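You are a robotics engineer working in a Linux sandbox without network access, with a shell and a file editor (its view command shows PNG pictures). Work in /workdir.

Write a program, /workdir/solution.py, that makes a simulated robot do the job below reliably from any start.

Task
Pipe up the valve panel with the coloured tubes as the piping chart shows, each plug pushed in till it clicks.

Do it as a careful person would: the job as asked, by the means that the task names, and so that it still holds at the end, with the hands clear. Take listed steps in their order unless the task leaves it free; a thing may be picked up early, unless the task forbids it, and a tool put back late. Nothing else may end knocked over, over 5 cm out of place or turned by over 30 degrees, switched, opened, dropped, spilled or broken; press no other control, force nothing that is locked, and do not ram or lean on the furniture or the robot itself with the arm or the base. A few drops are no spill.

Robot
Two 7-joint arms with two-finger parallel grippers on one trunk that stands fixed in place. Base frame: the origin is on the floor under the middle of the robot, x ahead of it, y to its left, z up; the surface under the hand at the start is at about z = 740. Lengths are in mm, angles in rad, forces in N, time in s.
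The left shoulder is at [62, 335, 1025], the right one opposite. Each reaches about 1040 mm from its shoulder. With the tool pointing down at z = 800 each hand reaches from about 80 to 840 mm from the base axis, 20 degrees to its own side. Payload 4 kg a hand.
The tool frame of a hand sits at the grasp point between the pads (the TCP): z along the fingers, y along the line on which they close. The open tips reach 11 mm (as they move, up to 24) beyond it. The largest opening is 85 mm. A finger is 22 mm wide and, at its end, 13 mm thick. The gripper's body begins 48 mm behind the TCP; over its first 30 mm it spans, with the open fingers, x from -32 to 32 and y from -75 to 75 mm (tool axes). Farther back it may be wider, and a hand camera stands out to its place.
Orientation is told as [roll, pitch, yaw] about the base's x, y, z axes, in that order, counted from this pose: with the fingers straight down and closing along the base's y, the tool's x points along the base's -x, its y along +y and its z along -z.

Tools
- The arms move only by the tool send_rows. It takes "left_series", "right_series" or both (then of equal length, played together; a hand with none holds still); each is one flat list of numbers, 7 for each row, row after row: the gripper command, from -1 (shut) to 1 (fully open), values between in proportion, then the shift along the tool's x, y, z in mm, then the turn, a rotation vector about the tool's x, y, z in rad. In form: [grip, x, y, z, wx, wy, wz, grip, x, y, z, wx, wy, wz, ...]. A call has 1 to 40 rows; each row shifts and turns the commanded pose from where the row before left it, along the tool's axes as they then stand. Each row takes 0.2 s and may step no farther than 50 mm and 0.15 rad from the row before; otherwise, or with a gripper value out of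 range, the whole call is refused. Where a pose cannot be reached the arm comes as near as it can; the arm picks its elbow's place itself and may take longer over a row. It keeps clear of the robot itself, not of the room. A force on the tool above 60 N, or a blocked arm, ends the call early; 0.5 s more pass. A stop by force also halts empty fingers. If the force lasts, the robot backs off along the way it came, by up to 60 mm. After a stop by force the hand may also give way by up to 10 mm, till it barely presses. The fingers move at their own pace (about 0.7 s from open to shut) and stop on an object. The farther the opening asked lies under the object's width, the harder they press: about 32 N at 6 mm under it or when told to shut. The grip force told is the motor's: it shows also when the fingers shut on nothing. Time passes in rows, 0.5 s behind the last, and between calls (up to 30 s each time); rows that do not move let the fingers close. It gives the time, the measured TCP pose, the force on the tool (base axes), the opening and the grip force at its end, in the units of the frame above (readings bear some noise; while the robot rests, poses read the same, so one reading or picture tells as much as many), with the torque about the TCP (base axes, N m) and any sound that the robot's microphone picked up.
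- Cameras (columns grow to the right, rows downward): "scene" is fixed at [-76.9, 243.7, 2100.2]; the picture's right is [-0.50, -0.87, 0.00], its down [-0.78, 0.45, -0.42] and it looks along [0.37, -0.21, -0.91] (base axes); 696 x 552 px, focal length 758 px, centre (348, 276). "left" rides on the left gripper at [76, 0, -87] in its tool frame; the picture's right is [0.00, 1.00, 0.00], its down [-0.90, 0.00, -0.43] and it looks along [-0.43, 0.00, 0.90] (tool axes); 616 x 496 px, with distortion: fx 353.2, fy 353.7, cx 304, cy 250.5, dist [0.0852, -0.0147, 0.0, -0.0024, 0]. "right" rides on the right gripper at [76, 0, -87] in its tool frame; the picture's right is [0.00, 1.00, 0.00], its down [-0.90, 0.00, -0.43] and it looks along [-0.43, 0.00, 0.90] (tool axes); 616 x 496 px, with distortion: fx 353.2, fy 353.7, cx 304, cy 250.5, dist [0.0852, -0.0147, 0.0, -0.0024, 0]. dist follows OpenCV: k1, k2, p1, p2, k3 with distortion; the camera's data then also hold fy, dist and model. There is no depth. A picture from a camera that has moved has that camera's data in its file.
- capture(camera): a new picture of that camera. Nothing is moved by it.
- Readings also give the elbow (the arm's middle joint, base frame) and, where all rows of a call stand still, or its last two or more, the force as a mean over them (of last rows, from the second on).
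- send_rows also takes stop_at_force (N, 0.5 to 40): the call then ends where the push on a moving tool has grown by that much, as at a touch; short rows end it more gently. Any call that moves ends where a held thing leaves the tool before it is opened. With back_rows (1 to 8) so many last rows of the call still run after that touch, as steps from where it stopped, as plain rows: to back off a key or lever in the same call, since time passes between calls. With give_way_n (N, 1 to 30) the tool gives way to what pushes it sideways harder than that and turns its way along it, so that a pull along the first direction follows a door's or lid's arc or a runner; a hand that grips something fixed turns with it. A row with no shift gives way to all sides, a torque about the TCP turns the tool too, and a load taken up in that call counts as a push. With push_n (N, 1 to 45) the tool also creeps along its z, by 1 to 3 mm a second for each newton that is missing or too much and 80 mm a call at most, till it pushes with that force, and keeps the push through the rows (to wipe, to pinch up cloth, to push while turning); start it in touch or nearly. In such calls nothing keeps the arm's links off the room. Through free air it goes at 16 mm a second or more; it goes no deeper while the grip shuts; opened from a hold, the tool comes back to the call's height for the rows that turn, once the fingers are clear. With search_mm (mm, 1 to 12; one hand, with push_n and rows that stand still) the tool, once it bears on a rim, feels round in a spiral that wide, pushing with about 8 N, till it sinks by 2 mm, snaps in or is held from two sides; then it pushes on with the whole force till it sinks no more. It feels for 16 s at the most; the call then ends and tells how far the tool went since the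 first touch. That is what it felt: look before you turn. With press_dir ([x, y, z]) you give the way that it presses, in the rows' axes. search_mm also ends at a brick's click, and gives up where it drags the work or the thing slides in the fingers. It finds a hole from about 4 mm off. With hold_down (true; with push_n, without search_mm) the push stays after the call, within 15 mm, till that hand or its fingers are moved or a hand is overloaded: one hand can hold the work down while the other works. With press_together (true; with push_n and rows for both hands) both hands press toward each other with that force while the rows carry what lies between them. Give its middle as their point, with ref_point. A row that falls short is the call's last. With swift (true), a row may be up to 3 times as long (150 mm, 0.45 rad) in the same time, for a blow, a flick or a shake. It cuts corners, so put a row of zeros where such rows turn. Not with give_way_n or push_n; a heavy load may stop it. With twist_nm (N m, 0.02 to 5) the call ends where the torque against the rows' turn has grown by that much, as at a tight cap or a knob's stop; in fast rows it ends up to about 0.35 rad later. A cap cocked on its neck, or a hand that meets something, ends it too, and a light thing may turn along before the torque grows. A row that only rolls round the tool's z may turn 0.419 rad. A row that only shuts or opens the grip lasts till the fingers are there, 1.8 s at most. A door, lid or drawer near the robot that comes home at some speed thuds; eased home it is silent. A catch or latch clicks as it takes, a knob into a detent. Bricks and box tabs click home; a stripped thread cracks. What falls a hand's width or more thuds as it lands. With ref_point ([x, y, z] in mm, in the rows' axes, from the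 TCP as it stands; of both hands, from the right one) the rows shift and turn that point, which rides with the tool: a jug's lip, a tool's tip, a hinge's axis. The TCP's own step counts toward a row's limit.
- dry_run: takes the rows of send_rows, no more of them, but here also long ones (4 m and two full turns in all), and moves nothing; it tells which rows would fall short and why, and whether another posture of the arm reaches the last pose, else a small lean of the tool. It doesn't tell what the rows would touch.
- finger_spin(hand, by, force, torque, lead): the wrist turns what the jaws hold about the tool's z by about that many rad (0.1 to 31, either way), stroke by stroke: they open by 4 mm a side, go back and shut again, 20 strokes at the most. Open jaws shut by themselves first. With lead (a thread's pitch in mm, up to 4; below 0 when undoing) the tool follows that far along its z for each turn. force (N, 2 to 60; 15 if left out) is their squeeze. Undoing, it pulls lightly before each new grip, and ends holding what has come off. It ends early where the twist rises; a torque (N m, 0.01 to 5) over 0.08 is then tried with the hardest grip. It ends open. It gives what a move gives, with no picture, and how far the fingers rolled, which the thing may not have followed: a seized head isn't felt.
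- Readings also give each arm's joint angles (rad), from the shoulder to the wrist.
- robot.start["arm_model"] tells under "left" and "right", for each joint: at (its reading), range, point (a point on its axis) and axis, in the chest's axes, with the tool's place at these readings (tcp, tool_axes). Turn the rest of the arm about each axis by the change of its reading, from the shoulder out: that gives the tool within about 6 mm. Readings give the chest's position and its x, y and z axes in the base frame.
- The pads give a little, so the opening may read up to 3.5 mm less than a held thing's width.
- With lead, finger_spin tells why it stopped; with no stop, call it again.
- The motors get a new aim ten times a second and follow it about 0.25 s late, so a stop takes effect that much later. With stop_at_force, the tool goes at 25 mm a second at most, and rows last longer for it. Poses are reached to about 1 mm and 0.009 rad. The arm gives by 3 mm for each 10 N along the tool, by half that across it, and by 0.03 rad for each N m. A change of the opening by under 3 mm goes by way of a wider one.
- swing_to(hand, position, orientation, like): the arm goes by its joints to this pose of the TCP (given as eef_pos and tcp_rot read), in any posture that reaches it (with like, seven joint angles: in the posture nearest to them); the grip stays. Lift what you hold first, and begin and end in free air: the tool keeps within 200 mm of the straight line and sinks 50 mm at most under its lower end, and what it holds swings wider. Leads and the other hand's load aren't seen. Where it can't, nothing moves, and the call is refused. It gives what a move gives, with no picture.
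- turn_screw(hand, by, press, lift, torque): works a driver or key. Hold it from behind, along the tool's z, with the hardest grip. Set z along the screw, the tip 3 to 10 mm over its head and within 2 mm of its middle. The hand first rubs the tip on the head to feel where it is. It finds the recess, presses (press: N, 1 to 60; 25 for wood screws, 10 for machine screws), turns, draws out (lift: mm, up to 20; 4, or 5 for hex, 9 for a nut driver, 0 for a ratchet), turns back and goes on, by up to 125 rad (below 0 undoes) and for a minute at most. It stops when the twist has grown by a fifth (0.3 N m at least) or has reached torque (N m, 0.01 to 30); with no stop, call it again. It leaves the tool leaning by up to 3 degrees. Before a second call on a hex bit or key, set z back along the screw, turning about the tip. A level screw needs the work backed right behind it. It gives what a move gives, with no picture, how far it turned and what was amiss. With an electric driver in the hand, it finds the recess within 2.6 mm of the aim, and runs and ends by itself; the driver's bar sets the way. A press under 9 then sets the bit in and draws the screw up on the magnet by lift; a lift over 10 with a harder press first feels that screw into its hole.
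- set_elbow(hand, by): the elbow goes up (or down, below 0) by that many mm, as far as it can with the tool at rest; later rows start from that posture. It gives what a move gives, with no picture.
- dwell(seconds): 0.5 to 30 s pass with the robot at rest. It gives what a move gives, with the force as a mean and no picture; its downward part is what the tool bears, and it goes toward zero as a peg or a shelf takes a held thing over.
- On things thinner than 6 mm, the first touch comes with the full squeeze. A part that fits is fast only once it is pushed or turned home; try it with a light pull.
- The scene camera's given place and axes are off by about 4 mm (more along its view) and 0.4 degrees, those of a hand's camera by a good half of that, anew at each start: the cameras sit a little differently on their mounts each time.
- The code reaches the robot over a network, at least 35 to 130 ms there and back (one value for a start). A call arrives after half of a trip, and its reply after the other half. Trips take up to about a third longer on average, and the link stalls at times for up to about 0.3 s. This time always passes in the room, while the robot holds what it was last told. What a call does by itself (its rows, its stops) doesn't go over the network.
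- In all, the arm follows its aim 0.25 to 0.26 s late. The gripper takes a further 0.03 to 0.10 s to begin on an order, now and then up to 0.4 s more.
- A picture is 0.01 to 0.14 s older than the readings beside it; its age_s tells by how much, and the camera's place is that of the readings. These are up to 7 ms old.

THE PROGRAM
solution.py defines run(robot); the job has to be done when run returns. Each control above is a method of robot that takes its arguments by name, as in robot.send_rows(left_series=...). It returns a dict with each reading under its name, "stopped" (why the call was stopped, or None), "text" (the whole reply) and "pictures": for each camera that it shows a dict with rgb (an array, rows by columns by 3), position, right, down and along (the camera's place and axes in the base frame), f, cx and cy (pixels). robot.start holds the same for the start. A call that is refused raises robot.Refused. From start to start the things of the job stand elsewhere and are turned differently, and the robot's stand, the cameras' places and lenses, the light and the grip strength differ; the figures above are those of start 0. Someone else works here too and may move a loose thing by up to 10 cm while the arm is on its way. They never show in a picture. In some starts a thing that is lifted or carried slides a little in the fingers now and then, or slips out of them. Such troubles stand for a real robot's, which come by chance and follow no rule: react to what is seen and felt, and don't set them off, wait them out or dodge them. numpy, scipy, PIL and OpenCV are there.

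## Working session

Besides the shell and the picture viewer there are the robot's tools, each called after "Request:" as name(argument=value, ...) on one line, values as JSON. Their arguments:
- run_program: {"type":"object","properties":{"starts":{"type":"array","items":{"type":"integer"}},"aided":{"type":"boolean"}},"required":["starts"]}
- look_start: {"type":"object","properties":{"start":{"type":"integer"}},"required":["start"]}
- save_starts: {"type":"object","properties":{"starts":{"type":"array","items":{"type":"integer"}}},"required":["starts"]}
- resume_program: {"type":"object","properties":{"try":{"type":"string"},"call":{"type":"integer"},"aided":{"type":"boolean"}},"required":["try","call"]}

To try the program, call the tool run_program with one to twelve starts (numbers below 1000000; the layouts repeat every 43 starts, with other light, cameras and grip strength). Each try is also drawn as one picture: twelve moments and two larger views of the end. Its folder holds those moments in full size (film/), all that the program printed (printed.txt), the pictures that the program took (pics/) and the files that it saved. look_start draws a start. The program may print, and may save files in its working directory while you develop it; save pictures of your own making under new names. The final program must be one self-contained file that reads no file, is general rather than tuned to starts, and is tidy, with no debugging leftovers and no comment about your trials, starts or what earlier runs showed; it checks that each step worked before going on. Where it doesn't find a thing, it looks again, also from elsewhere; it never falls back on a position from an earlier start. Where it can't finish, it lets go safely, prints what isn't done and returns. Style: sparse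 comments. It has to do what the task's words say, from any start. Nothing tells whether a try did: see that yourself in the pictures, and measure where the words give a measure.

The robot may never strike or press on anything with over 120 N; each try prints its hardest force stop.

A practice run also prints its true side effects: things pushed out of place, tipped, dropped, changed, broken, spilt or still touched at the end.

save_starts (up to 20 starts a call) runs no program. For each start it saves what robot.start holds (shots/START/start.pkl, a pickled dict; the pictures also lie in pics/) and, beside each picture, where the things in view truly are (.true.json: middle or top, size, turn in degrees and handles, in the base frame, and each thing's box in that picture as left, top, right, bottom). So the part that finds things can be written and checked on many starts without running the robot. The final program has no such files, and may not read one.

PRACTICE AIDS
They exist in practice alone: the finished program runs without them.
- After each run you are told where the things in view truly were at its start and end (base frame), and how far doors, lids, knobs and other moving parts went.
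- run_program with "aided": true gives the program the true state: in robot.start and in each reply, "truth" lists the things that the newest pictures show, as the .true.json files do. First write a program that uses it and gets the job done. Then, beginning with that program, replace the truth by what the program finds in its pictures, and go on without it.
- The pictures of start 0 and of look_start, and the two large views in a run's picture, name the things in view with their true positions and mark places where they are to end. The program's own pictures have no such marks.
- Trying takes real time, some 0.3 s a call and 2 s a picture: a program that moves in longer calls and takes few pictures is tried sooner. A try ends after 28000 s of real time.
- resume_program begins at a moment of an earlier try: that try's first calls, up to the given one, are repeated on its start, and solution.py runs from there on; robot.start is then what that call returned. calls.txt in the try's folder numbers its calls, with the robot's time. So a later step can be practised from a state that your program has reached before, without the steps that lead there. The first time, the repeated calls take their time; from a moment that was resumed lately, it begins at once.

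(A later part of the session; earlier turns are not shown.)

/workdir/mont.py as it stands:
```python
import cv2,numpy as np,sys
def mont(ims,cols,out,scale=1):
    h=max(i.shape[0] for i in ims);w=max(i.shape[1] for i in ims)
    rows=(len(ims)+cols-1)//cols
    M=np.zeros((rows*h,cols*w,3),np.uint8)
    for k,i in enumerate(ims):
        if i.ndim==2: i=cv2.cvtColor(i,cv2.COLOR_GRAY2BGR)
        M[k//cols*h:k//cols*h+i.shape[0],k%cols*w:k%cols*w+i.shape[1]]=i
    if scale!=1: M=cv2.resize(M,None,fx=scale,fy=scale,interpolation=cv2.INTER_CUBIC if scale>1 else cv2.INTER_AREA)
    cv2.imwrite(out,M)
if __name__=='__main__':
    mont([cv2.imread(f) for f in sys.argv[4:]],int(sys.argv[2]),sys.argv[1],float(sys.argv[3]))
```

View /workdir/v/a.png

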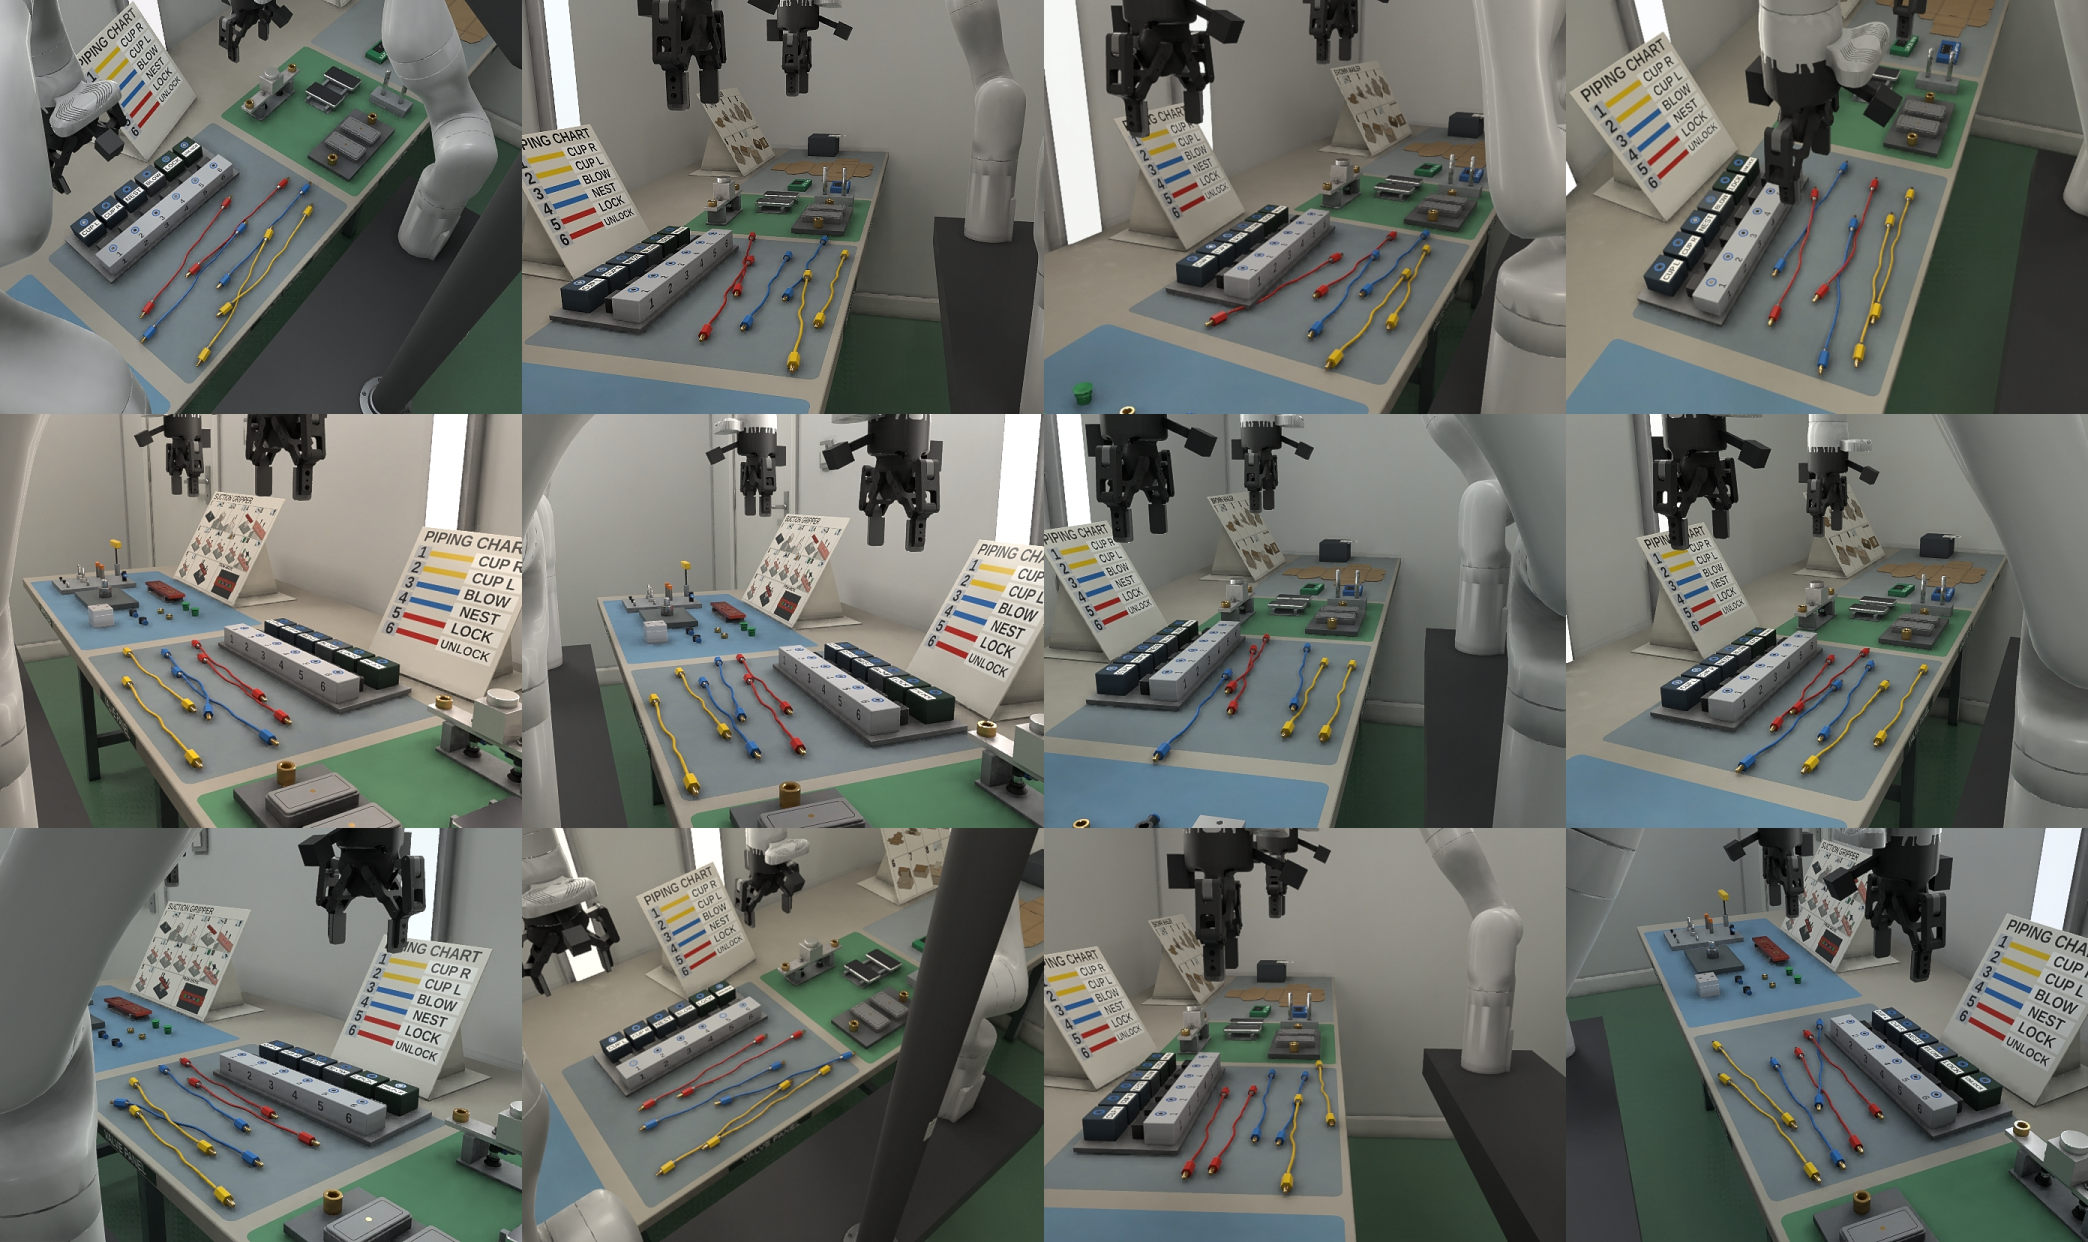

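```bash
cd /workdir; cat > lib0.py <<'E'
import numpy as np, cv2, pickle, time
from scipy.spatial.transform import Rotation as Rot
R0=np.diag([-1.,1,-1])
def rpy2R(r): return Rot.from_euler('xyz',r).as_matrix()@R0
def R2rpy(R): return Rot.from_matrix(R@R0.T).as_euler('xyz')
def rv(v): return Rot.from_rotvec(v).as_matrix()
def unit(v): v=np.asarray(v,float); return v/np.linalg.norm(v)
def frame(z,x):
    z=unit(z); x=np.asarray(x,float); x=unit(x-z*(x@z)); return np.column_stack([x,np.cross(z,x),z])
class B:
    def __init__(s,robot):
        s.r=robot; s.last=robot.start; s.g={'left':1.,'right':1.}; s.n=0; s.log=[]
    def pose(s,h): return np.array(s.last[h+'_eef_pos']),rpy2R(s.last[h+'_tcp_rot'])
    def rows(s,p0,Ra,p1,Rb,g,v=40,w=0.12):
        dv=Rot.from_matrix(Ra.T@Rb).as_rotvec()
        n=int(max(1,np.ceil(np.linalg.norm(p1-p0)/v),np.ceil(np.linalg.norm(dv)/w)))
        out=[]
        for i in range(n):
            Ri=Ra@rv(dv*i/n)
            out.append([g,*(Ri.T@(p1-p0)/n),*(dv/n)])
        return out
    def send(s,h,rows,**k):
        for i in range(0,len(rows),40):
            t=time.time()
            s.last=s.r.send_rows(**{h+'_series':[float(x) for r in rows[i:i+40] for x in r]},**k)
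            s.show(h,t)
            if s.last['stopped']: break
        return s.last
    def show(s,h,t=0):
        L=s.last
        print(f"t={L['clock']:.1f} {h} pos",L[h+'_eef_pos'],'rot',L[h+'_tcp_rot'],'F',L[h+'_wrist_force'],'T',L[h+'_wrist_torque'],'open',L[h+'_opening'],L[h+'_grip_force'],'q',L[h+'_joint angles'],'stop',L['stopped'],list(L.get('pictures',{})),{k:v for k,v in L.items() if k not in s.r.start and k not in('truth',)})
    def go(s,h,p=None,R=None,g=None,v=40,w=0.12,**k):
        p0,Ra=s.pose(h)
        if g is not None: s.g[h]=g
        return s.send(h,s.rows(p0,Ra,p0 if p is None else np.array(p,float),Ra if R is None else R,s.g[h],v,w),**k)
    def grip(s,h,mm):
        s.g[h]=max(-1,mm/42.5-1)
        return s.send(h,[[s.g[h],0,0,0,0,0,0]])
    def cap(s,c,tag=''):
        r=s.r.capture(camera=c); s.n+=1
        pic=r['pictures'][c]
        pickle.dump(dict(r),open(f'c{s.n:02d}_{c}{tag}.pkl','wb'))
        cv2.imwrite(f'c{s.n:02d}_{c}{tag}.png',pic['rgb'][...,::-1])
        return r
E
cat lib0.py > solution.py; cat >> solution.py <<'E'
def run(robot):
    b=B(robot)
    print(robot.start['arm_model']); print(robot.start.keys())
    pickle.dump(robot.start['arm_model'],open('arm_model.pkl','wb'))
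    print([a for a in dir(robot) if not a.startswith('_')])
    b.go('left',[450,400,1000])
    b.go('right',[500,0,950]); print(b.last['text'])
    r=b.cap('right'); print(r['text'])
    b.go('right',[580,-60,870]); b.cap('right')
    b.go('right',[580,90,870]); b.cap('right')
    b.go('right',[600,0,900],rpy2R([0,-0.5,0])); b.cap('right')
    b.go('right',[560,-60,950],rpy2R([0,-0.7,0])); b.cap('right')
    b.go('right',[380,-100,790],rpy2R([0,0,0])); b.cap('right')
    b.grip('right',30); b.cap('right')
    b.grip('right',13); b.cap('right')
    b.grip('right',0); b.cap('right')
    b.go('right',[380,-100,900])
    b.go('left',[380,200,950],frame([0,-1,-0.1],[0,0,1])); b.cap('left')
    b.go('right',None,rpy2R([0,0,1.57]));b.cap('left')
    b.grip('right',30);b.cap('left')
    b.go('right',None,rpy2R([0,0,0]))
    b.grip('right',13)
    b.go('right',[270,-100,790])
    b.go('right',[270,-100,750],v=3,stop_at_force=3); print(b.last['text'])
    b.go('right',[270,-100,850])
E
```

```text
(no output)
```

Request:
run_program(starts=[0], aided=true)

```text
start 0: the program ran to its end; ended at 38 s after 31 calls; force stops 0; side effects: none; picture: runs/003_start0/film.png
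truly, at the start (base frame, mm): yellow tube middle [308.0, -5.0, 743.0]; yellow plug middle [305.0, 138.0, 746.0], turned -107.0 degrees; yellow plug middle [310.0, -149.0, 746.0], turned -120.0 degrees; yellow tube middle [376.0, 175.0, 743.0]; yellow plug middle [415.0, 313.0, 746.0], turned -68.0 degrees; yellow plug middle [337.0, 36.0, 746.0], turned -116.0 degrees; blue tube middle [370.0, 40.0, 743.0]; blue plug middle [365.0, 184.0, 747.0], turned -87.0 degrees; blue plug middle [373.0, -103.0, 746.0], turned -10.0 degrees; blue tube middle [411.0, 74.0, 743.0]; blue plug middle [407.0, 217.0, 746.0], turned -130.0 degrees; blue plug middle [415.0, -70.0, 746.0], turned -67.0 degrees; red tube middle [456.0, -26.0, 743.0]; red plug middle [442.0, 117.0, 746.0], turned 20.0 degrees; red plug middle [471.0, -168.0, 746.0], turned -178.0 degrees; red tube middle [467.0, 122.0, 743.0]
truly, at the end (base frame, mm): yellow tube middle [308.0, -5.0, 743.0]; yellow plug middle [305.0, 138.0, 746.0], turned -107.0 degrees; yellow plug middle [310.0, -149.0, 746.0], turned -120.0 degrees; yellow tube middle [376.0, 175.0, 743.0]; yellow plug middle [415.0, 313.0, 746.0], turned -68.0 degrees; yellow plug middle [337.0, 36.0, 746.0], turned -116.0 degrees; blue tube middle [370.0, 40.0, 743.0]; blue plug middle [365.0, 184.0, 747.0], turned -87.0 degrees; blue plug middle [373.0, -103.0, 746.0], turned -10.0 degrees; blue tube middle [411.0, 74.0, 743.0]; blue plug middle [415.0, -70.0, 746.0], turned -67.0 degrees; red tube middle [456.0, -26.0, 743.0]; red plug middle [442.0, 117.0, 746.0], turned 20.0 degrees; red plug middle [471.0, -168.0, 746.0], turned -178.0 degrees; red tube middle [467.0, 122.0, 743.0]; red plug middle [487.0, -20.0, 746.0], turned 138.0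 degrees
en 30.1 0.0 q [-0.169, 0.761, -1.283, 1.876, 0.812, 1.152, 1.728] stop None [] {"right joints allow a turn about the tool's z of": [6.283, -1.745]}
t=32.6 right pos [381.0, -101.1, 901.0] rot [0.002, -0.002, 0.004] F [-1.1, -0.5, 0.5] T [-0.04, 0.0, 0.01] open 12.6 0.1 q [-0.169, 0.761, -1.283, 1.876, 0.812, 1.152, 1.73] stop None [] {'left_mean force': [0.01, -0.2, 0.17], 'right_mean force': [0.04, 0.17, 0.09], "right joints allow a turn about the tool's z of": [6.283, -1.745]}
t=34.0 right pos [271.6, -101.4, 789.5] rot [0.001, -0.004, 0.002] F [0.1, 0.1, -0.4] T [0.02, 0.0, 0.0] open 12.6 0.2 q [0.115, 0.799, -1.042, 2.264, 1.119, 0.764, 1.18] stop None [] {"right joints allow a turn about the tool's z of": [6.283, -2.094]}
t=36.9 right pos [269.3, -99.5, 764.6] rot [0.001, 0.0, 0.004] F [0.1, -0.1, 0.5] T [-0.03, 0.01, 0.01] open 12.6 0.1 q [0.168, 0.853, -0.974, 2.281, 1.23, 0.724, 1.079] stop stopped in row 11 (right hand): the force on the tool changed by as much as was asked; the commanded pose now lies on the row's line, as far along as the tool got [] {"right joints allow a turn about the tool's z of": [6.283, -2.094], 'stopped in row 11 (right hand)': "the force on the tool changed by as much as was asked; the commanded pose now lies on the row's line, as far along as the tool got"}
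clock: 36.9
left_eef_pos: [379.8, 200.1, 951.3]
left_tcp_rot: [-0.02, 1.471, 1.554]
left_wrist_force: [0.9, 0.2, -0.9]
left_wrist_torque: [0.0, -0.03, 0.03]
left_opening: 85.3
left_grip_force: 0.0
left_joint angles: [-0.108, 0.958, 0.569, 2.143, -1.131, 1.936, -3.051]
left_elbow: [404.2, 374.6, 1263.7]
right_eef_pos: [269.3, -99.5, 764.6]
right_tcp_rot: [0.001, 0.0, 0.004]
right_wrist_force: [0.1, -0.1, 0.5]
right_wrist_torque: [-0.03, 0.01, 0.01]
right_opening: 12.6
right_grip_force: 0.1
right_joint angles: [0.168, 0.853, -0.974, 2.281, 1.23, 0.724, 1.079]
right_elbow: [370.3, -286.1, 1304.8]
right joints allow a turn about the tool's z of: [6.283, -2.094]
chest position: [-0.1, 0.7, 1024.8]
chest axes: [[1.0, 0.0, 0.0], [0.0, 1.0, 0.0], [0.0, 0.0, 1.0]]
stopped in row 11 (right hand): the force on the tool changed by as much as was asked; the commanded pose now lies on the row's line, as far along as the tool got
t=38.1 right pos [269.9, -100.4, 850.8] rot [0.003, -0.007, 0.004] F [0.1, 0.1, -0.3] T [0.02, 0.0, -0.02] open 12.6 0.0 q [-0.014, 0.695, -1.236, 2.204, 0.89, 0.895, 1.356] stop None [] {"right joints allow a turn about the tool's z of": [6.283, -2.094]}
```

```bash
cd /workdir; ls -R runs/003_start0 | head -80; cut -c1-1800 runs/003_start0/printed.txt | head -8; cut -c1-260 runs/003_start0/printed.txt | sed -n 8,60p; cd runs/003_start0; python3 ../../mont.py ../../v/a.png 3 1 c0[1-6]*.png;  python3 ../../mont.py ../../v/b.png 3 1 c0[7-9]*.png c1*.png
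```

```text
runs/003_start0:
arm_model.pkl
c01_right.pkl
c01_right.png
c02_right.pkl
c02_right.png
c03_right.pkl
c03_right.png
c04_right.pkl
c04_right.png
c05_right.pkl
c05_right.png
c06_right.pkl
c06_right.png
c07_right.pkl
c07_right.png
c08_right.pkl
c08_right.png
c09_right.pkl
c09_right.png
c10_left.pkl
c10_left.png
c11_left.pkl
c11_left.png
c12_left.pkl
c12_left.png
calls.txt
film
film.png
pics
printed.txt
solution.py

runs/003_start0/film:
00_0s.png
01_6s.png
02_6s.png
03_11s.png
04_17s.png
05_17s.png
06_23s.png
07_23s.png
08_28s.png
09_34s.png
10_34s.png
11_38s.png

runs/003_start0/pics:
000_left.json
000_left.png
000_right.json
000_right.png
000_scene.json
000_scene.png
003_right.json
003_right.png
006_right.json
006_right.png
008_right.json
008_right.png
010_right.json
010_right.png
013_right.json
013_right.png
015_right.json
015_right.png
017_right.json
017_right.png
020_right.json
020_right.png
022_right.json
022_right.png
026_left.json
026_left.png
028_left.json
028_left.png
030_left.json
030_left.png
{'left': {'at': [0.35186, 0.39951, 0.65956, 1.56312, -0.25255, 1.26536, -2.79619], 'range': [[-3.05433, 3.05433], [-2.19911, 2.19911], [-3.05433, 3.05433], [0.03491, 2.53073], [-3.05433, 3.05433], [-2.04204, 2.04204], [-3.05433, 3.05433]], 'point': [[60.0, 330.0, -128.4], [61.9, 335.0, 0.0], [140.9, 312.8, 193.8], [219.3, 278.6, 386.1], [408.0, 340.0, 322.0], [503.1, 374.1, 290.2], [503.2, 373.9, 122.7]], 'axis': [[0.0, 0.0, -1.0], [0.3447, 0.9387, 0.0], [0.3651, -0.1341, 0.9212], [-0.2575, 0.9364, 0.2383], [0.8974, 0.3232, -0.3004], [-0.3388, 0.9408, -0.0001], [0.0003, 0.0, -1.0]], 'slides': [False, False, False, False, False, False, False], 'tcp': [503.3, 373.9, -19.3], 'tool_axes': [[-1.0, -0.0003, -0.0003], [-0.0003, 1.0, 0.0], [0.0003, 0.0, -1.0]]}, 'right':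 {'at': [0.08919, 0.31905, -0.55117, 1.35036, 0.16528, 1.51756, 2.51572], 'range': [[-3.05433, 3.05433], [-2.19911, 2.19911], [-3.05433, 3.05433], [0.03491, 2.53073], [-3.05433, 3.05433], [-2.04204, 2.04204], [-3.05433, 3.05433]], 'point': [[60.0, -330.0, -128.4], [60.5, -335.4, 0.0], [126.8, -335.8, 199.8], [188.9, -324.8, 400.6], [353.9, -197.7, 390.5], [439.5, -135.6, 384.9], [439.4, -135.4, 217.5]], 'axis': [[0.0, 0.0, 1.0], [-0.089, 0.996, 0.0], [-0.3125, -0.0279, -0.9495], [-0.5711, 0.8043, 0.1643], [-0.8091, -0.5853, 0.0531], [-0.5861, 0.8102, 0.0], [0.0, 0.0, 1.0]], 'slides': [False, False, False, False, False, False, False], 'tcp': [439.4, -135.4, 75.4], 'tool_axes': [[-1.0, -0.0005, 0.0], [-0.0005, 1.0, 0.0], [0.0, 0.0, -1.0]]}}
dict_keys(['stopped', 'text', 'clock', 'left_eef_pos', 'left_tcp_rot', 'left_wrist_force', 'left_wrist_torque', 'left_opening', 'left_grip_force', 'left_joint angles', 'left_elbow', 'right_eef_pos', 'right_tcp_rot', 'right_wrist_force', 'right_wrist_torque', 'right_opening', 'right_grip_force', 'right_joint angles', 'right_elbow', 'chest position', 'chest axes', 'truth', 'pictures', 'arm_model'])
['Refused', 'start']
t=1.1 left pos [450.6, 398.9, 999.3] rot [-0.002, -0.004, -0.001] F [-0.2, -0.1, 0.4] T [0.0, 0.0, -0.01] open 85.3 0.1 q [0.349, 0.288, 0.688, 1.733, -0.197, 1.189, -2.751] stop None [] {"left joints allow a turn about the tool's z of": [6.109, -0.349]}
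t=3.7 right pos [499.3, 1.3, 950.2] rot [-0.001, -0.001, 0.001] F [-0.8, 0.4, -0.6] T [0.0, 0.04, -0.01] open 85.4 0.1 q [0.384, 0.702, -0.501, 1.243, 0.33, 1.278, 2.264] stop None [] {"right joints allow a turn about the tool's z of": [6.109, -1.222]}
clock: 3.7
left_eef_pos: [450.7, 398.6, 999.5]
left_tcp_rot: [0.0, 0.001, -0.002]
left_tcp_rot: [0.0, 0.001, -0.002]
left_wrist_force: [0.7, 0.7, -0.4]
left_wrist_torque: [0.0, -0.02, 0.0]
left_opening: 85.3
left_grip_force: 0.1
left_joint angles: [0.349, 0.29, 0.686, 1.73, -0.195, 1.192, -2.752]
left_elbow: [179.4, 290.5, 1425.2]
right_eef_pos: [499.3, 1.3, 950.2]
right_tcp_rot: [-0.001, -0.001, 0.001]
right_wrist_force: [-0.8, 0.4, -0.6]
right_wrist_torque: [0.0, 0.04, -0.01]
right_opening: 85.4
right_grip_force: 0.1
right_joint angles: [0.384, 0.702, -0.501, 1.243, 0.33, 1.278, 2.264]
right_elbow: [310.9, -235.5, 1347.3]
right joints allow a turn about the tool's z of: [6.109, -1.222]
chest position: [-0.1, 0.7, 1024.8]
chest axes: [[1.0, 0.0, 0.0], [0.0, 1.0, 0.0], [0.0, 0.0, 1.0]]
taken
t=6.0 right pos [578.4, -59.3, 869.1] rot [-0.001, -0.001, 0.001] F [-0.8, 0.0, -0.3] T [0.0, -0.01, 0.0] open 85.4 0.0 q [0.248, 0.857, -0.471, 1.211, 0.384, 1.159, 2.412] stop None [] {"right joints allow a turn about the tool's z of": [6.283, -0.873]}
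t=7.5 right pos [581.0, 89.8, 871.7] rot [-0.004, 0.0, -0.001] F [0.2, -0.1, -0.3] T [0.03, 0.06, -0.01] open 85.4 0.0 q [0.545, 1.07, -0.443, 0.724, 0.393, 1.408, 2.304] stop None [] {"right joints allow a turn about the tool's z of": [5.76, -0.873]}
t=10.1 right pos [599.7, 0.8, 898.0] rot [0.001, -0.5, -0.002] F [-0.3, -0.4, -0.1] T [0.01, 0.0, 0.01] open 85.4 0.0 q [0.585, 0.675, -0.182, 1.539, 0.733, 0.668, 1.908] stop None [] {"right joints allow a turn about the tool's z of": [6.283, -1.396]}
t=11.4 right pos [558.3, -62.8, 949.8] rot [0.008, -0.699, 0.004] F [-0.6, -0.2, -0.6] T [0.01, -0.02, 0.01] open 85.4 0.0 q [0.766, 0.429, 0.066, 1.918, 1.082, 0.456, 1.517] stop None [] {"right joints allow a turn about the tool's z of": [6.283, -1.571]}
t=13.8 right pos [380.9, -97.1, 789.4] rot [-0.004, -0.003, -0.002] F [0.3, -0.4, 0.3] T [0.02, -0.02, -0.02] open 85.4 0.1 q [0.351, 0.648, -0.391, 2.002, 0.443, 0.574, 2.091] stop None [] {"right joints allow a turn about the tool's z of": [6.283, -1.571]}
t=15.3 right pos [381.0, -97.0, 789.3] rot [-0.004, -0.003, -0.002] F [0.8, -0.6, -0.1] T [-0.01, -0.03, -0.01] open 30.2 0.1 q [0.349, 0.648, -0.391, 2.002, 0.443, 0.576, 2.091] stop None [] {'left_mean force': [-0.03, 0.2, -0.21], 'right_mean force': [0.1, 0
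t=16.5 right pos [381.1, -97.0, 789.4] rot [-0.004, -0.003, -0.002] F [0.3, -0.4, 0.2] T [0.02, 0.0, 0.02] open 12.5 0.1 q [0.349, 0.648, -0.391, 2.002, 0.443, 0.576, 2.091] stop None [] {'left_mean force': [0.06, -0.07, -0.11], 'right_mean force': [0.1, 0.17,
t=17.7 right pos [381.1, -97.0, 789.4] rot [-0.004, -0.003, -0.002] F [-0.2, -0.7, -0.4] T [-0.05, -0.01, 0.0] open 0.0 25.5 q [0.349, 0.648, -0.391, 2.002, 0.443, 0.576, 2.091] stop None [] {'left_mean force': [0.11, 0.1, 0.15], 'right_mean force': [0.19, -0.
t=19.0 right pos [379.6, -101.4, 901.0] rot [-0.001, -0.005, -0.003] F [-0.4, -1.0, 0.6] T [-0.03, 0.02, -0.03] open 0.0 25.3 q [0.218, 0.44, -0.548, 1.892, 0.297, 0.888, 2.225] stop None [] {"right joints allow a turn about the tool's z of": [6.283, -1.745]}
t=23.0 left pos [379.7, 200.0, 951.5] rot [-0.012, 1.475, 1.566] F [-0.6, 0.7, 0.2] T [0.02, -0.02, 0.06] open 85.3 0.1 q [-0.108, 0.958, 0.567, 2.145, -1.133, 1.936, -3.049] stop None [] {"left joints allow a turn about the tool's z of": [6.283, 0.0]}
t=26.7 right pos [381.3, -102.1, 902.5] rot [0.006, -0.002, 1.564] F [-0.4, -0.7, 0.3] T [0.01, 0.02, 0.0] open 0.0 25.9 q [-0.202, 1.038, -1.602, 1.871, 1.044, 1.445, 3.063] stop None [] {"right joints allow a turn about the tool's z of": [6.283, -0.175]}
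t=28.1 right pos [381.1, -102.0, 902.5] rot [0.004, 0.002, 1.566] F [0.5, 0.1, -0.2] T [0.02, 0.05, -0.03] open 30.1 0.1 q [-0.199, 1.035, -1.6, 1.871, 1.044, 1.445, 3.063] stop None [] {'left_mean force': [-0.06, -0.42, -0.02], 'right_mean force': [0.18, -0.1
t=31.6 right pos [381.0, -101.0, 900.9] rot [0.001, -0.002, 0.002] F [-0.4, 0.0, -0.1] T [-0.02, 0.02, -0.03] open 30.1 0.0 q [-0.169, 0.761, -1.283, 1.876, 0.812, 1.152, 1.728] stop None [] {"right joints allow a turn about the tool's z of": [6.283, -1.745]}
t=32.6 right pos [381.0, -101.1, 901.0] rot [0.002, -0.002, 0.004] F [-1.1, -0.5, 0.5] T [-0.04, 0.0, 0.01] open 12.6 0.1 q [-0.169, 0.761, -1.283, 1.876, 0.812, 1.152, 1.73] stop None [] {'left_mean force': [0.01, -0.2, 0.17], 'right_mean force': [0.04, 0.17,
t=34.0 right pos [271.6, -101.4, 789.5] rot [0.001, -0.004, 0.002] F [0.1, 0.1, -0.4] T [0.02, 0.0, 0.0] open 12.6 0.2 q [0.115, 0.799, -1.042, 2.264, 1.119, 0.764, 1.18] stop None [] {"right joints allow a turn about the tool's z of": [6.283, -2.094]}
t=36.9 right pos [269.3, -99.5, 764.6] rot [0.001, 0.0, 0.004] F [0.1, -0.1, 0.5] T [-0.03, 0.01, 0.01] open 12.6 0.1 q [0.168, 0.853, -0.974, 2.281, 1.23, 0.724, 1.079] stop stopped in row 11 (right hand): the force on the tool changed by as much as was asked
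clock: 36.9
left_eef_pos: [379.8, 200.1, 951.3]
left_tcp_rot: [-0.02, 1.471, 1.554]
left_wrist_force: [0.9, 0.2, -0.9]
left_wrist_torque: [0.0, -0.03, 0.03]
left_opening: 85.3
left_grip_force: 0.0
left_joint angles: [-0.108, 0.958, 0.569, 2.143, -1.131, 1.936, -3.051]
left_elbow: [404.2, 374.6, 1263.7]
right_eef_pos: [269.3, -99.5, 764.6]
right_tcp_rot: [0.001, 0.0, 0.004]
right_wrist_force: [0.1, -0.1, 0.5]
right_wrist_torque: [-0.03, 0.01, 0.01]
right_opening: 12.6
right_grip_force: 0.1
right_joint angles: [0.168, 0.853, -0.974, 2.281, 1.23, 0.724, 1.079]
right_elbow: [370.3, -286.1, 1304.8]
right joints allow a turn about the tool's z of: [6.283, -2.094]
```

View /workdir/v/a.png

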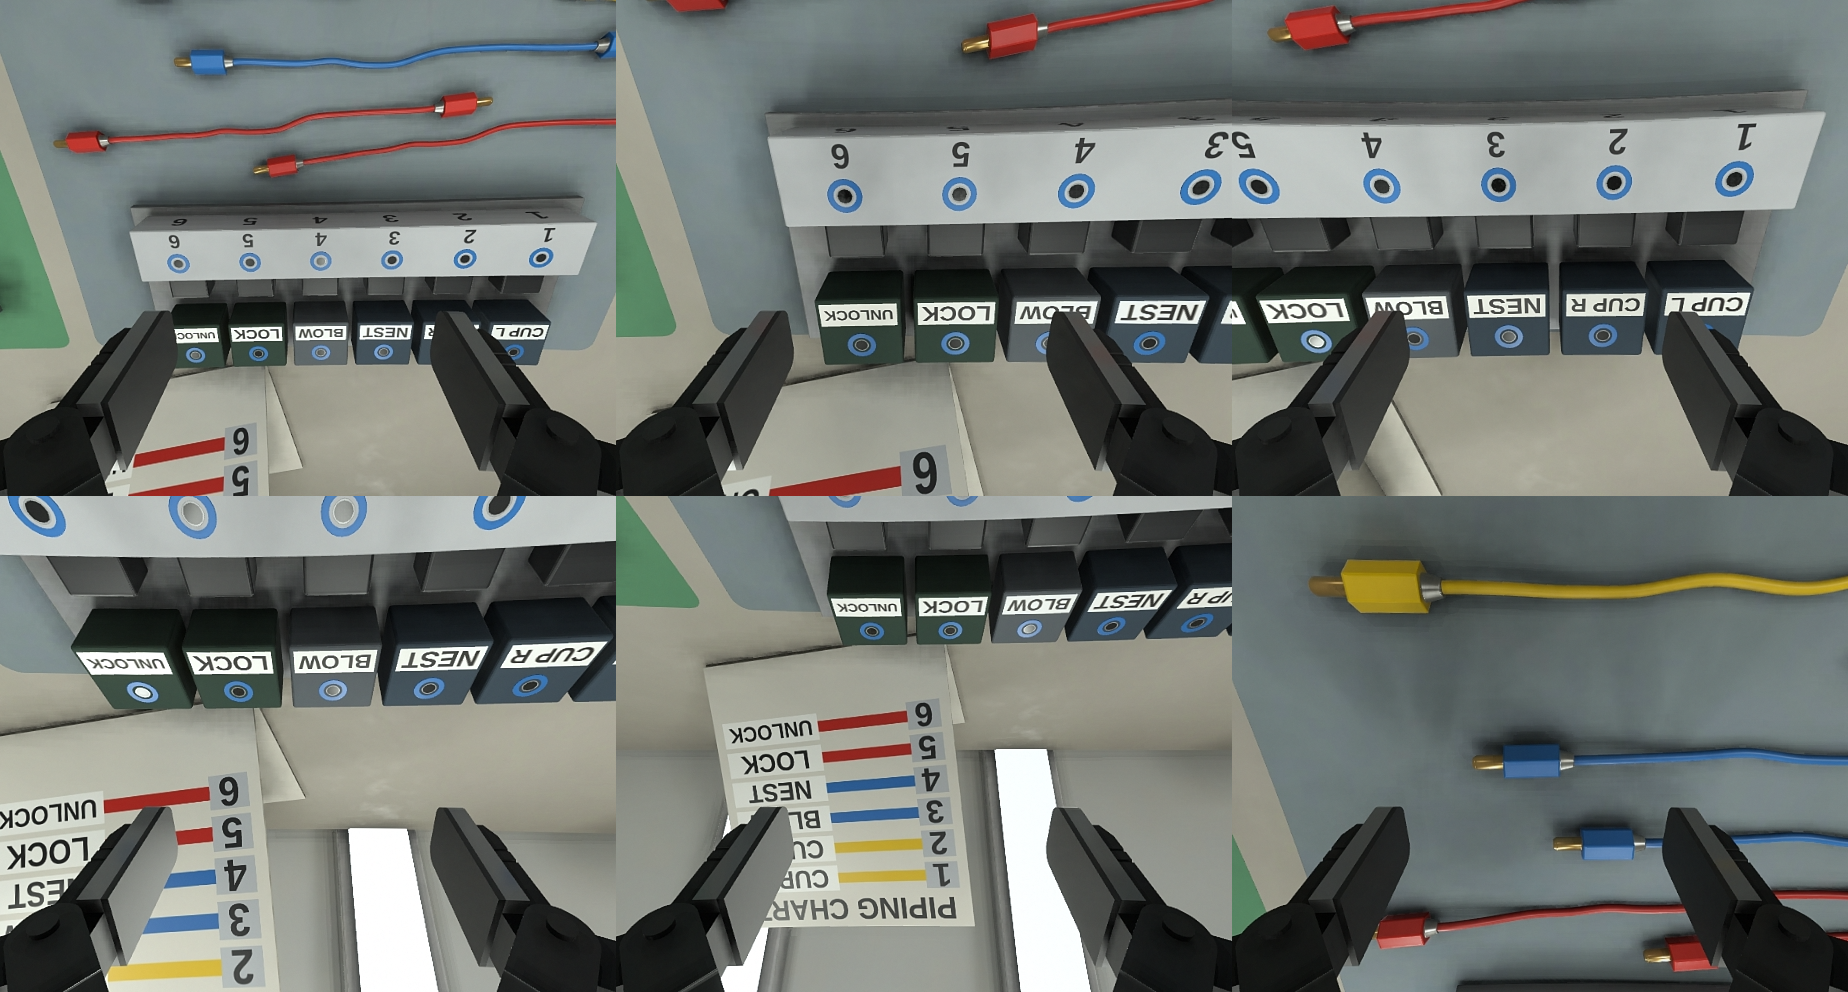

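View /workdir/v/b.png

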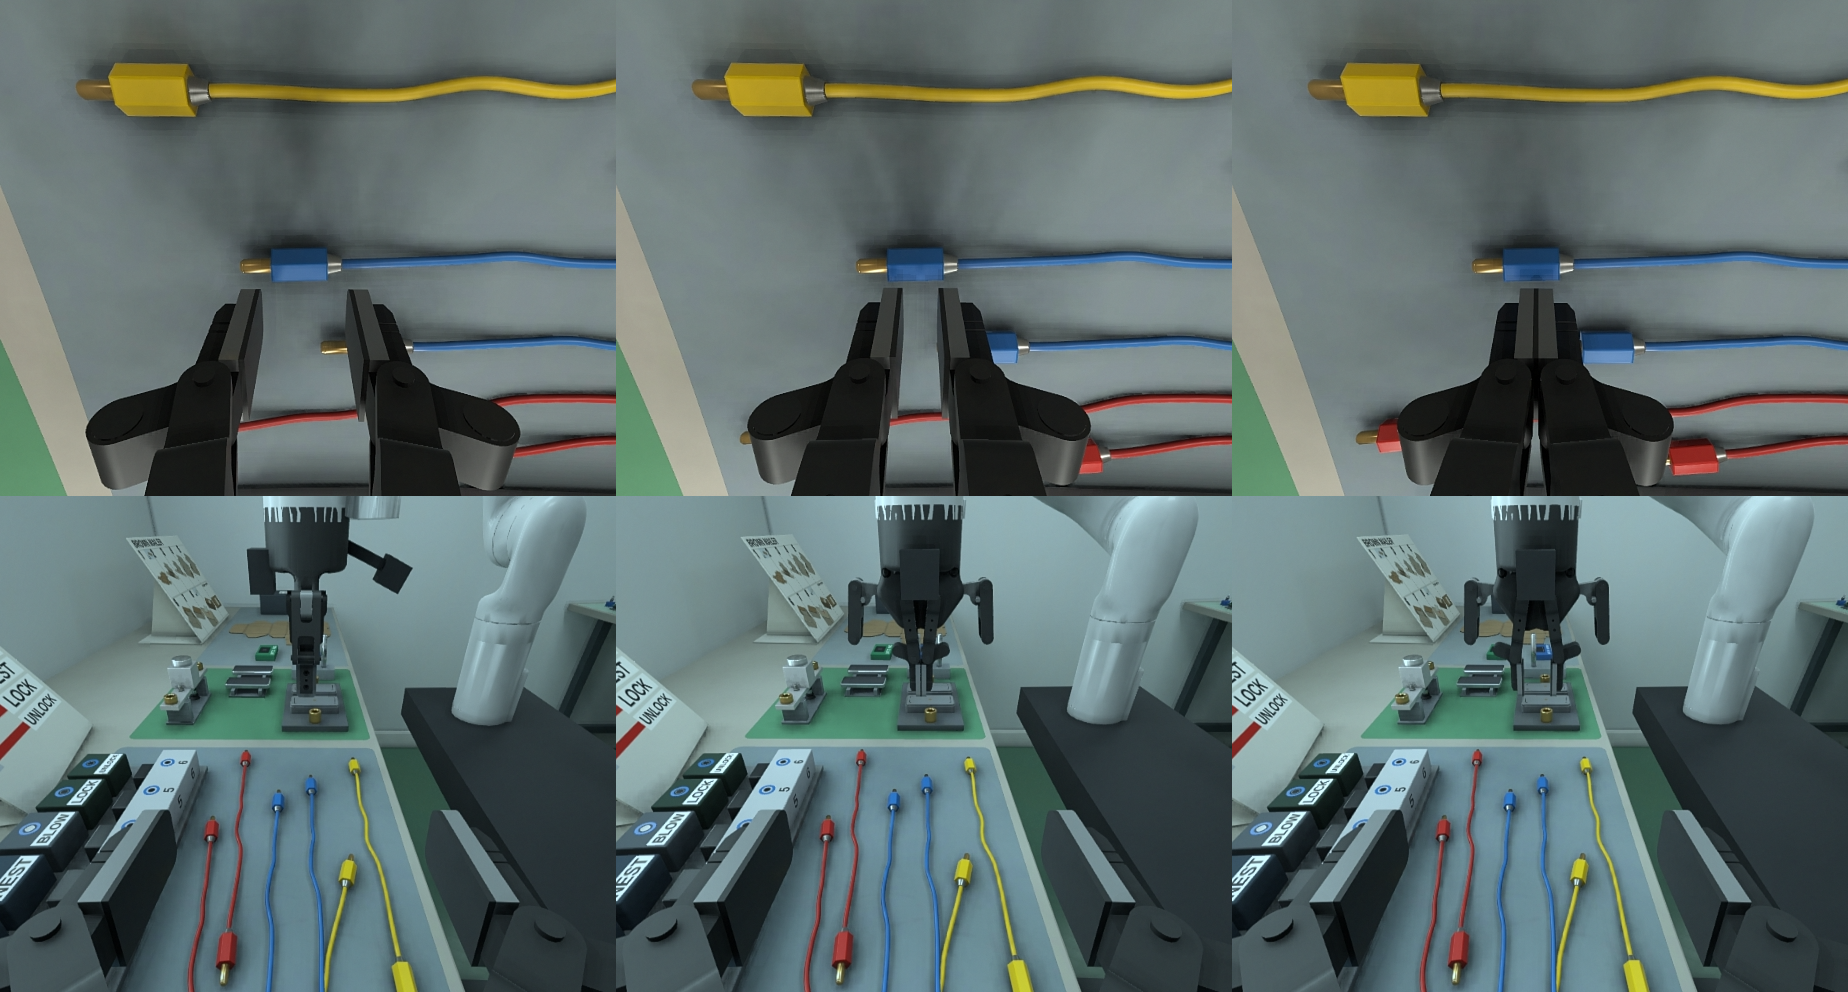

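```bash
cd /workdir; cat > cam.py <<'E'
import numpy as np, cv2, pickle
class Cam:
    def __init__(s,p):
        s.rgb=p.get('rgb'); s.o=np.array(p['position'],float)
        M=np.column_stack([p['right'],p['down'],p['along']]); u,_,v=np.linalg.svd(M); s.R=u@v
        s.K=np.array([[p['f'],0,p['cx']],[0,p.get('fy',p['f']),p['cy']],[0,0,1.]]); s.d=np.array(p.get('dist',[0]*5),float)
    def proj(s,P):
        P=np.asarray(P,float); c=(P-s.o)@s.R; x=c[...,0]/c[...,2]; y=c[...,1]/c[...,2]
        r=x*x+y*y; k1,k2,p1,p2,k3=s.d; g=1+r*(k1+r*(k2+r*k3))
        return np.stack([s.K[0,0]*(x*g+2*p1*x*y+p2*(r+2*x*x))+s.K[0,2],s.K[1,1]*(y*g+p1*(r+2*y*y)+2*p2*x*y)+s.K[1,2]],-1)
    def ray(s,uv):
        n=cv2.undistortPoints(np.array(uv,float).reshape(-1,1,2),s.K,s.d).reshape(-1,2)
        d=np.c_[n,np.ones(len(n))]@s.R.T; return d/np.linalg.norm(d,axis=1)[:,None]
    def onz(s,uv,z):
        d=s.ray(uv); return s.o+d*((z-s.o[2])/d[:,2])[:,None]
def load(f):
    r=pickle.load(open(f,'rb')); c=list(r['pictures'])[0]; return Cam(r['pictures'][c]),r
def tri(cams,uvs):
    A=np.zeros((3,3));b=np.zeros(3)
    for c,uv in zip(cams,uvs):
        d=c.ray(uv)[0]; M=np.eye(3)-np.outer(d,d); A+=M; b+=M@c.o
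    return np.linalg.solve(A,b)
def ortho(c,z,x0,x1,y0,y1,k=3):
    X,Y=np.meshgrid(np.arange(x1,x0,-1/k),np.arange(y1,y0,-1/k),indexing='ij')
    uv=c.proj(np.stack([X,Y,X*0+z],-1)).astype(np.float32)
    return cv2.remap(c.rgb,uv[...,0],uv[...,1],cv2.INTER_CUBIC)
E
python3 - <<'E'
from cam import *
import glob
C=[load(f)[0] for f in sorted(glob.glob('runs/003_start0/c*.pkl'))]
print('p6',tri([C[0],C[1]],[(178,263),(845-616,195)]))
print('p5',tri([C[0],C[1],C[2]],[(250,262),(959-616,193),(1258-1232,187)]))
print('p4',tri([C[0],C[1],C[2]],[(320,261),(1076-616,190),(1382-1232,186)]))
print('p3',tri([C[0],C[1],C[2]],[(392,260),(1201-616,187),(1498-1232,184)]))
print('p1',tri([C[0],C[2]],[(541,258),(1734-1232,179)]))
print('r6',tri([C[0],C[1],C[3],C[4]],[(195,355),(861-616,344),(142,691-496),(871-616,631-496)]))
print('r5',tri([C[0],C[1],C[2],C[3],C[4]],[(258,353),(955-616,343),(1316-1232,341),(238,691-496),(950-616,630-496)]))
print('r3',tri([C[0],C[1],C[2],C[3],C[4]],[(383,352),(1149-616,343),(1508-1232,336),(429,688-496),(1111-616,625-496)]))
a=ortho(C[1],778,490,650,-140,60,4); b=ortho(C[2],778,490,650,0,200,4)
cv2.imwrite('v/a.png',np.hstack([b,a])[...,::-1])
cv2.imwrite('v/b.png',np.vstack([ortho(C[6],746.5,360,386,-135,-65,14),ortho(C[6],746.5,297,323,-180,-110,14)])[...,::-1])
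E
```

```text
p6 [ 556.79946328 -100.55977622  781.54170465]
p5 [553.57182523 -42.4750788  786.59438906]
p4 [552.27345531  14.07529169 786.81412504]
p3 [550.65142433  70.5045281  788.2647774 ]
p1 [547.24370845 182.04364708 789.50935189]
r6 [646.38177873 -97.06092395 787.14793973]
r5 [645.77601438 -40.40778617 786.65339164]
r3 [642.92007581  72.57656146 787.49294423]
```

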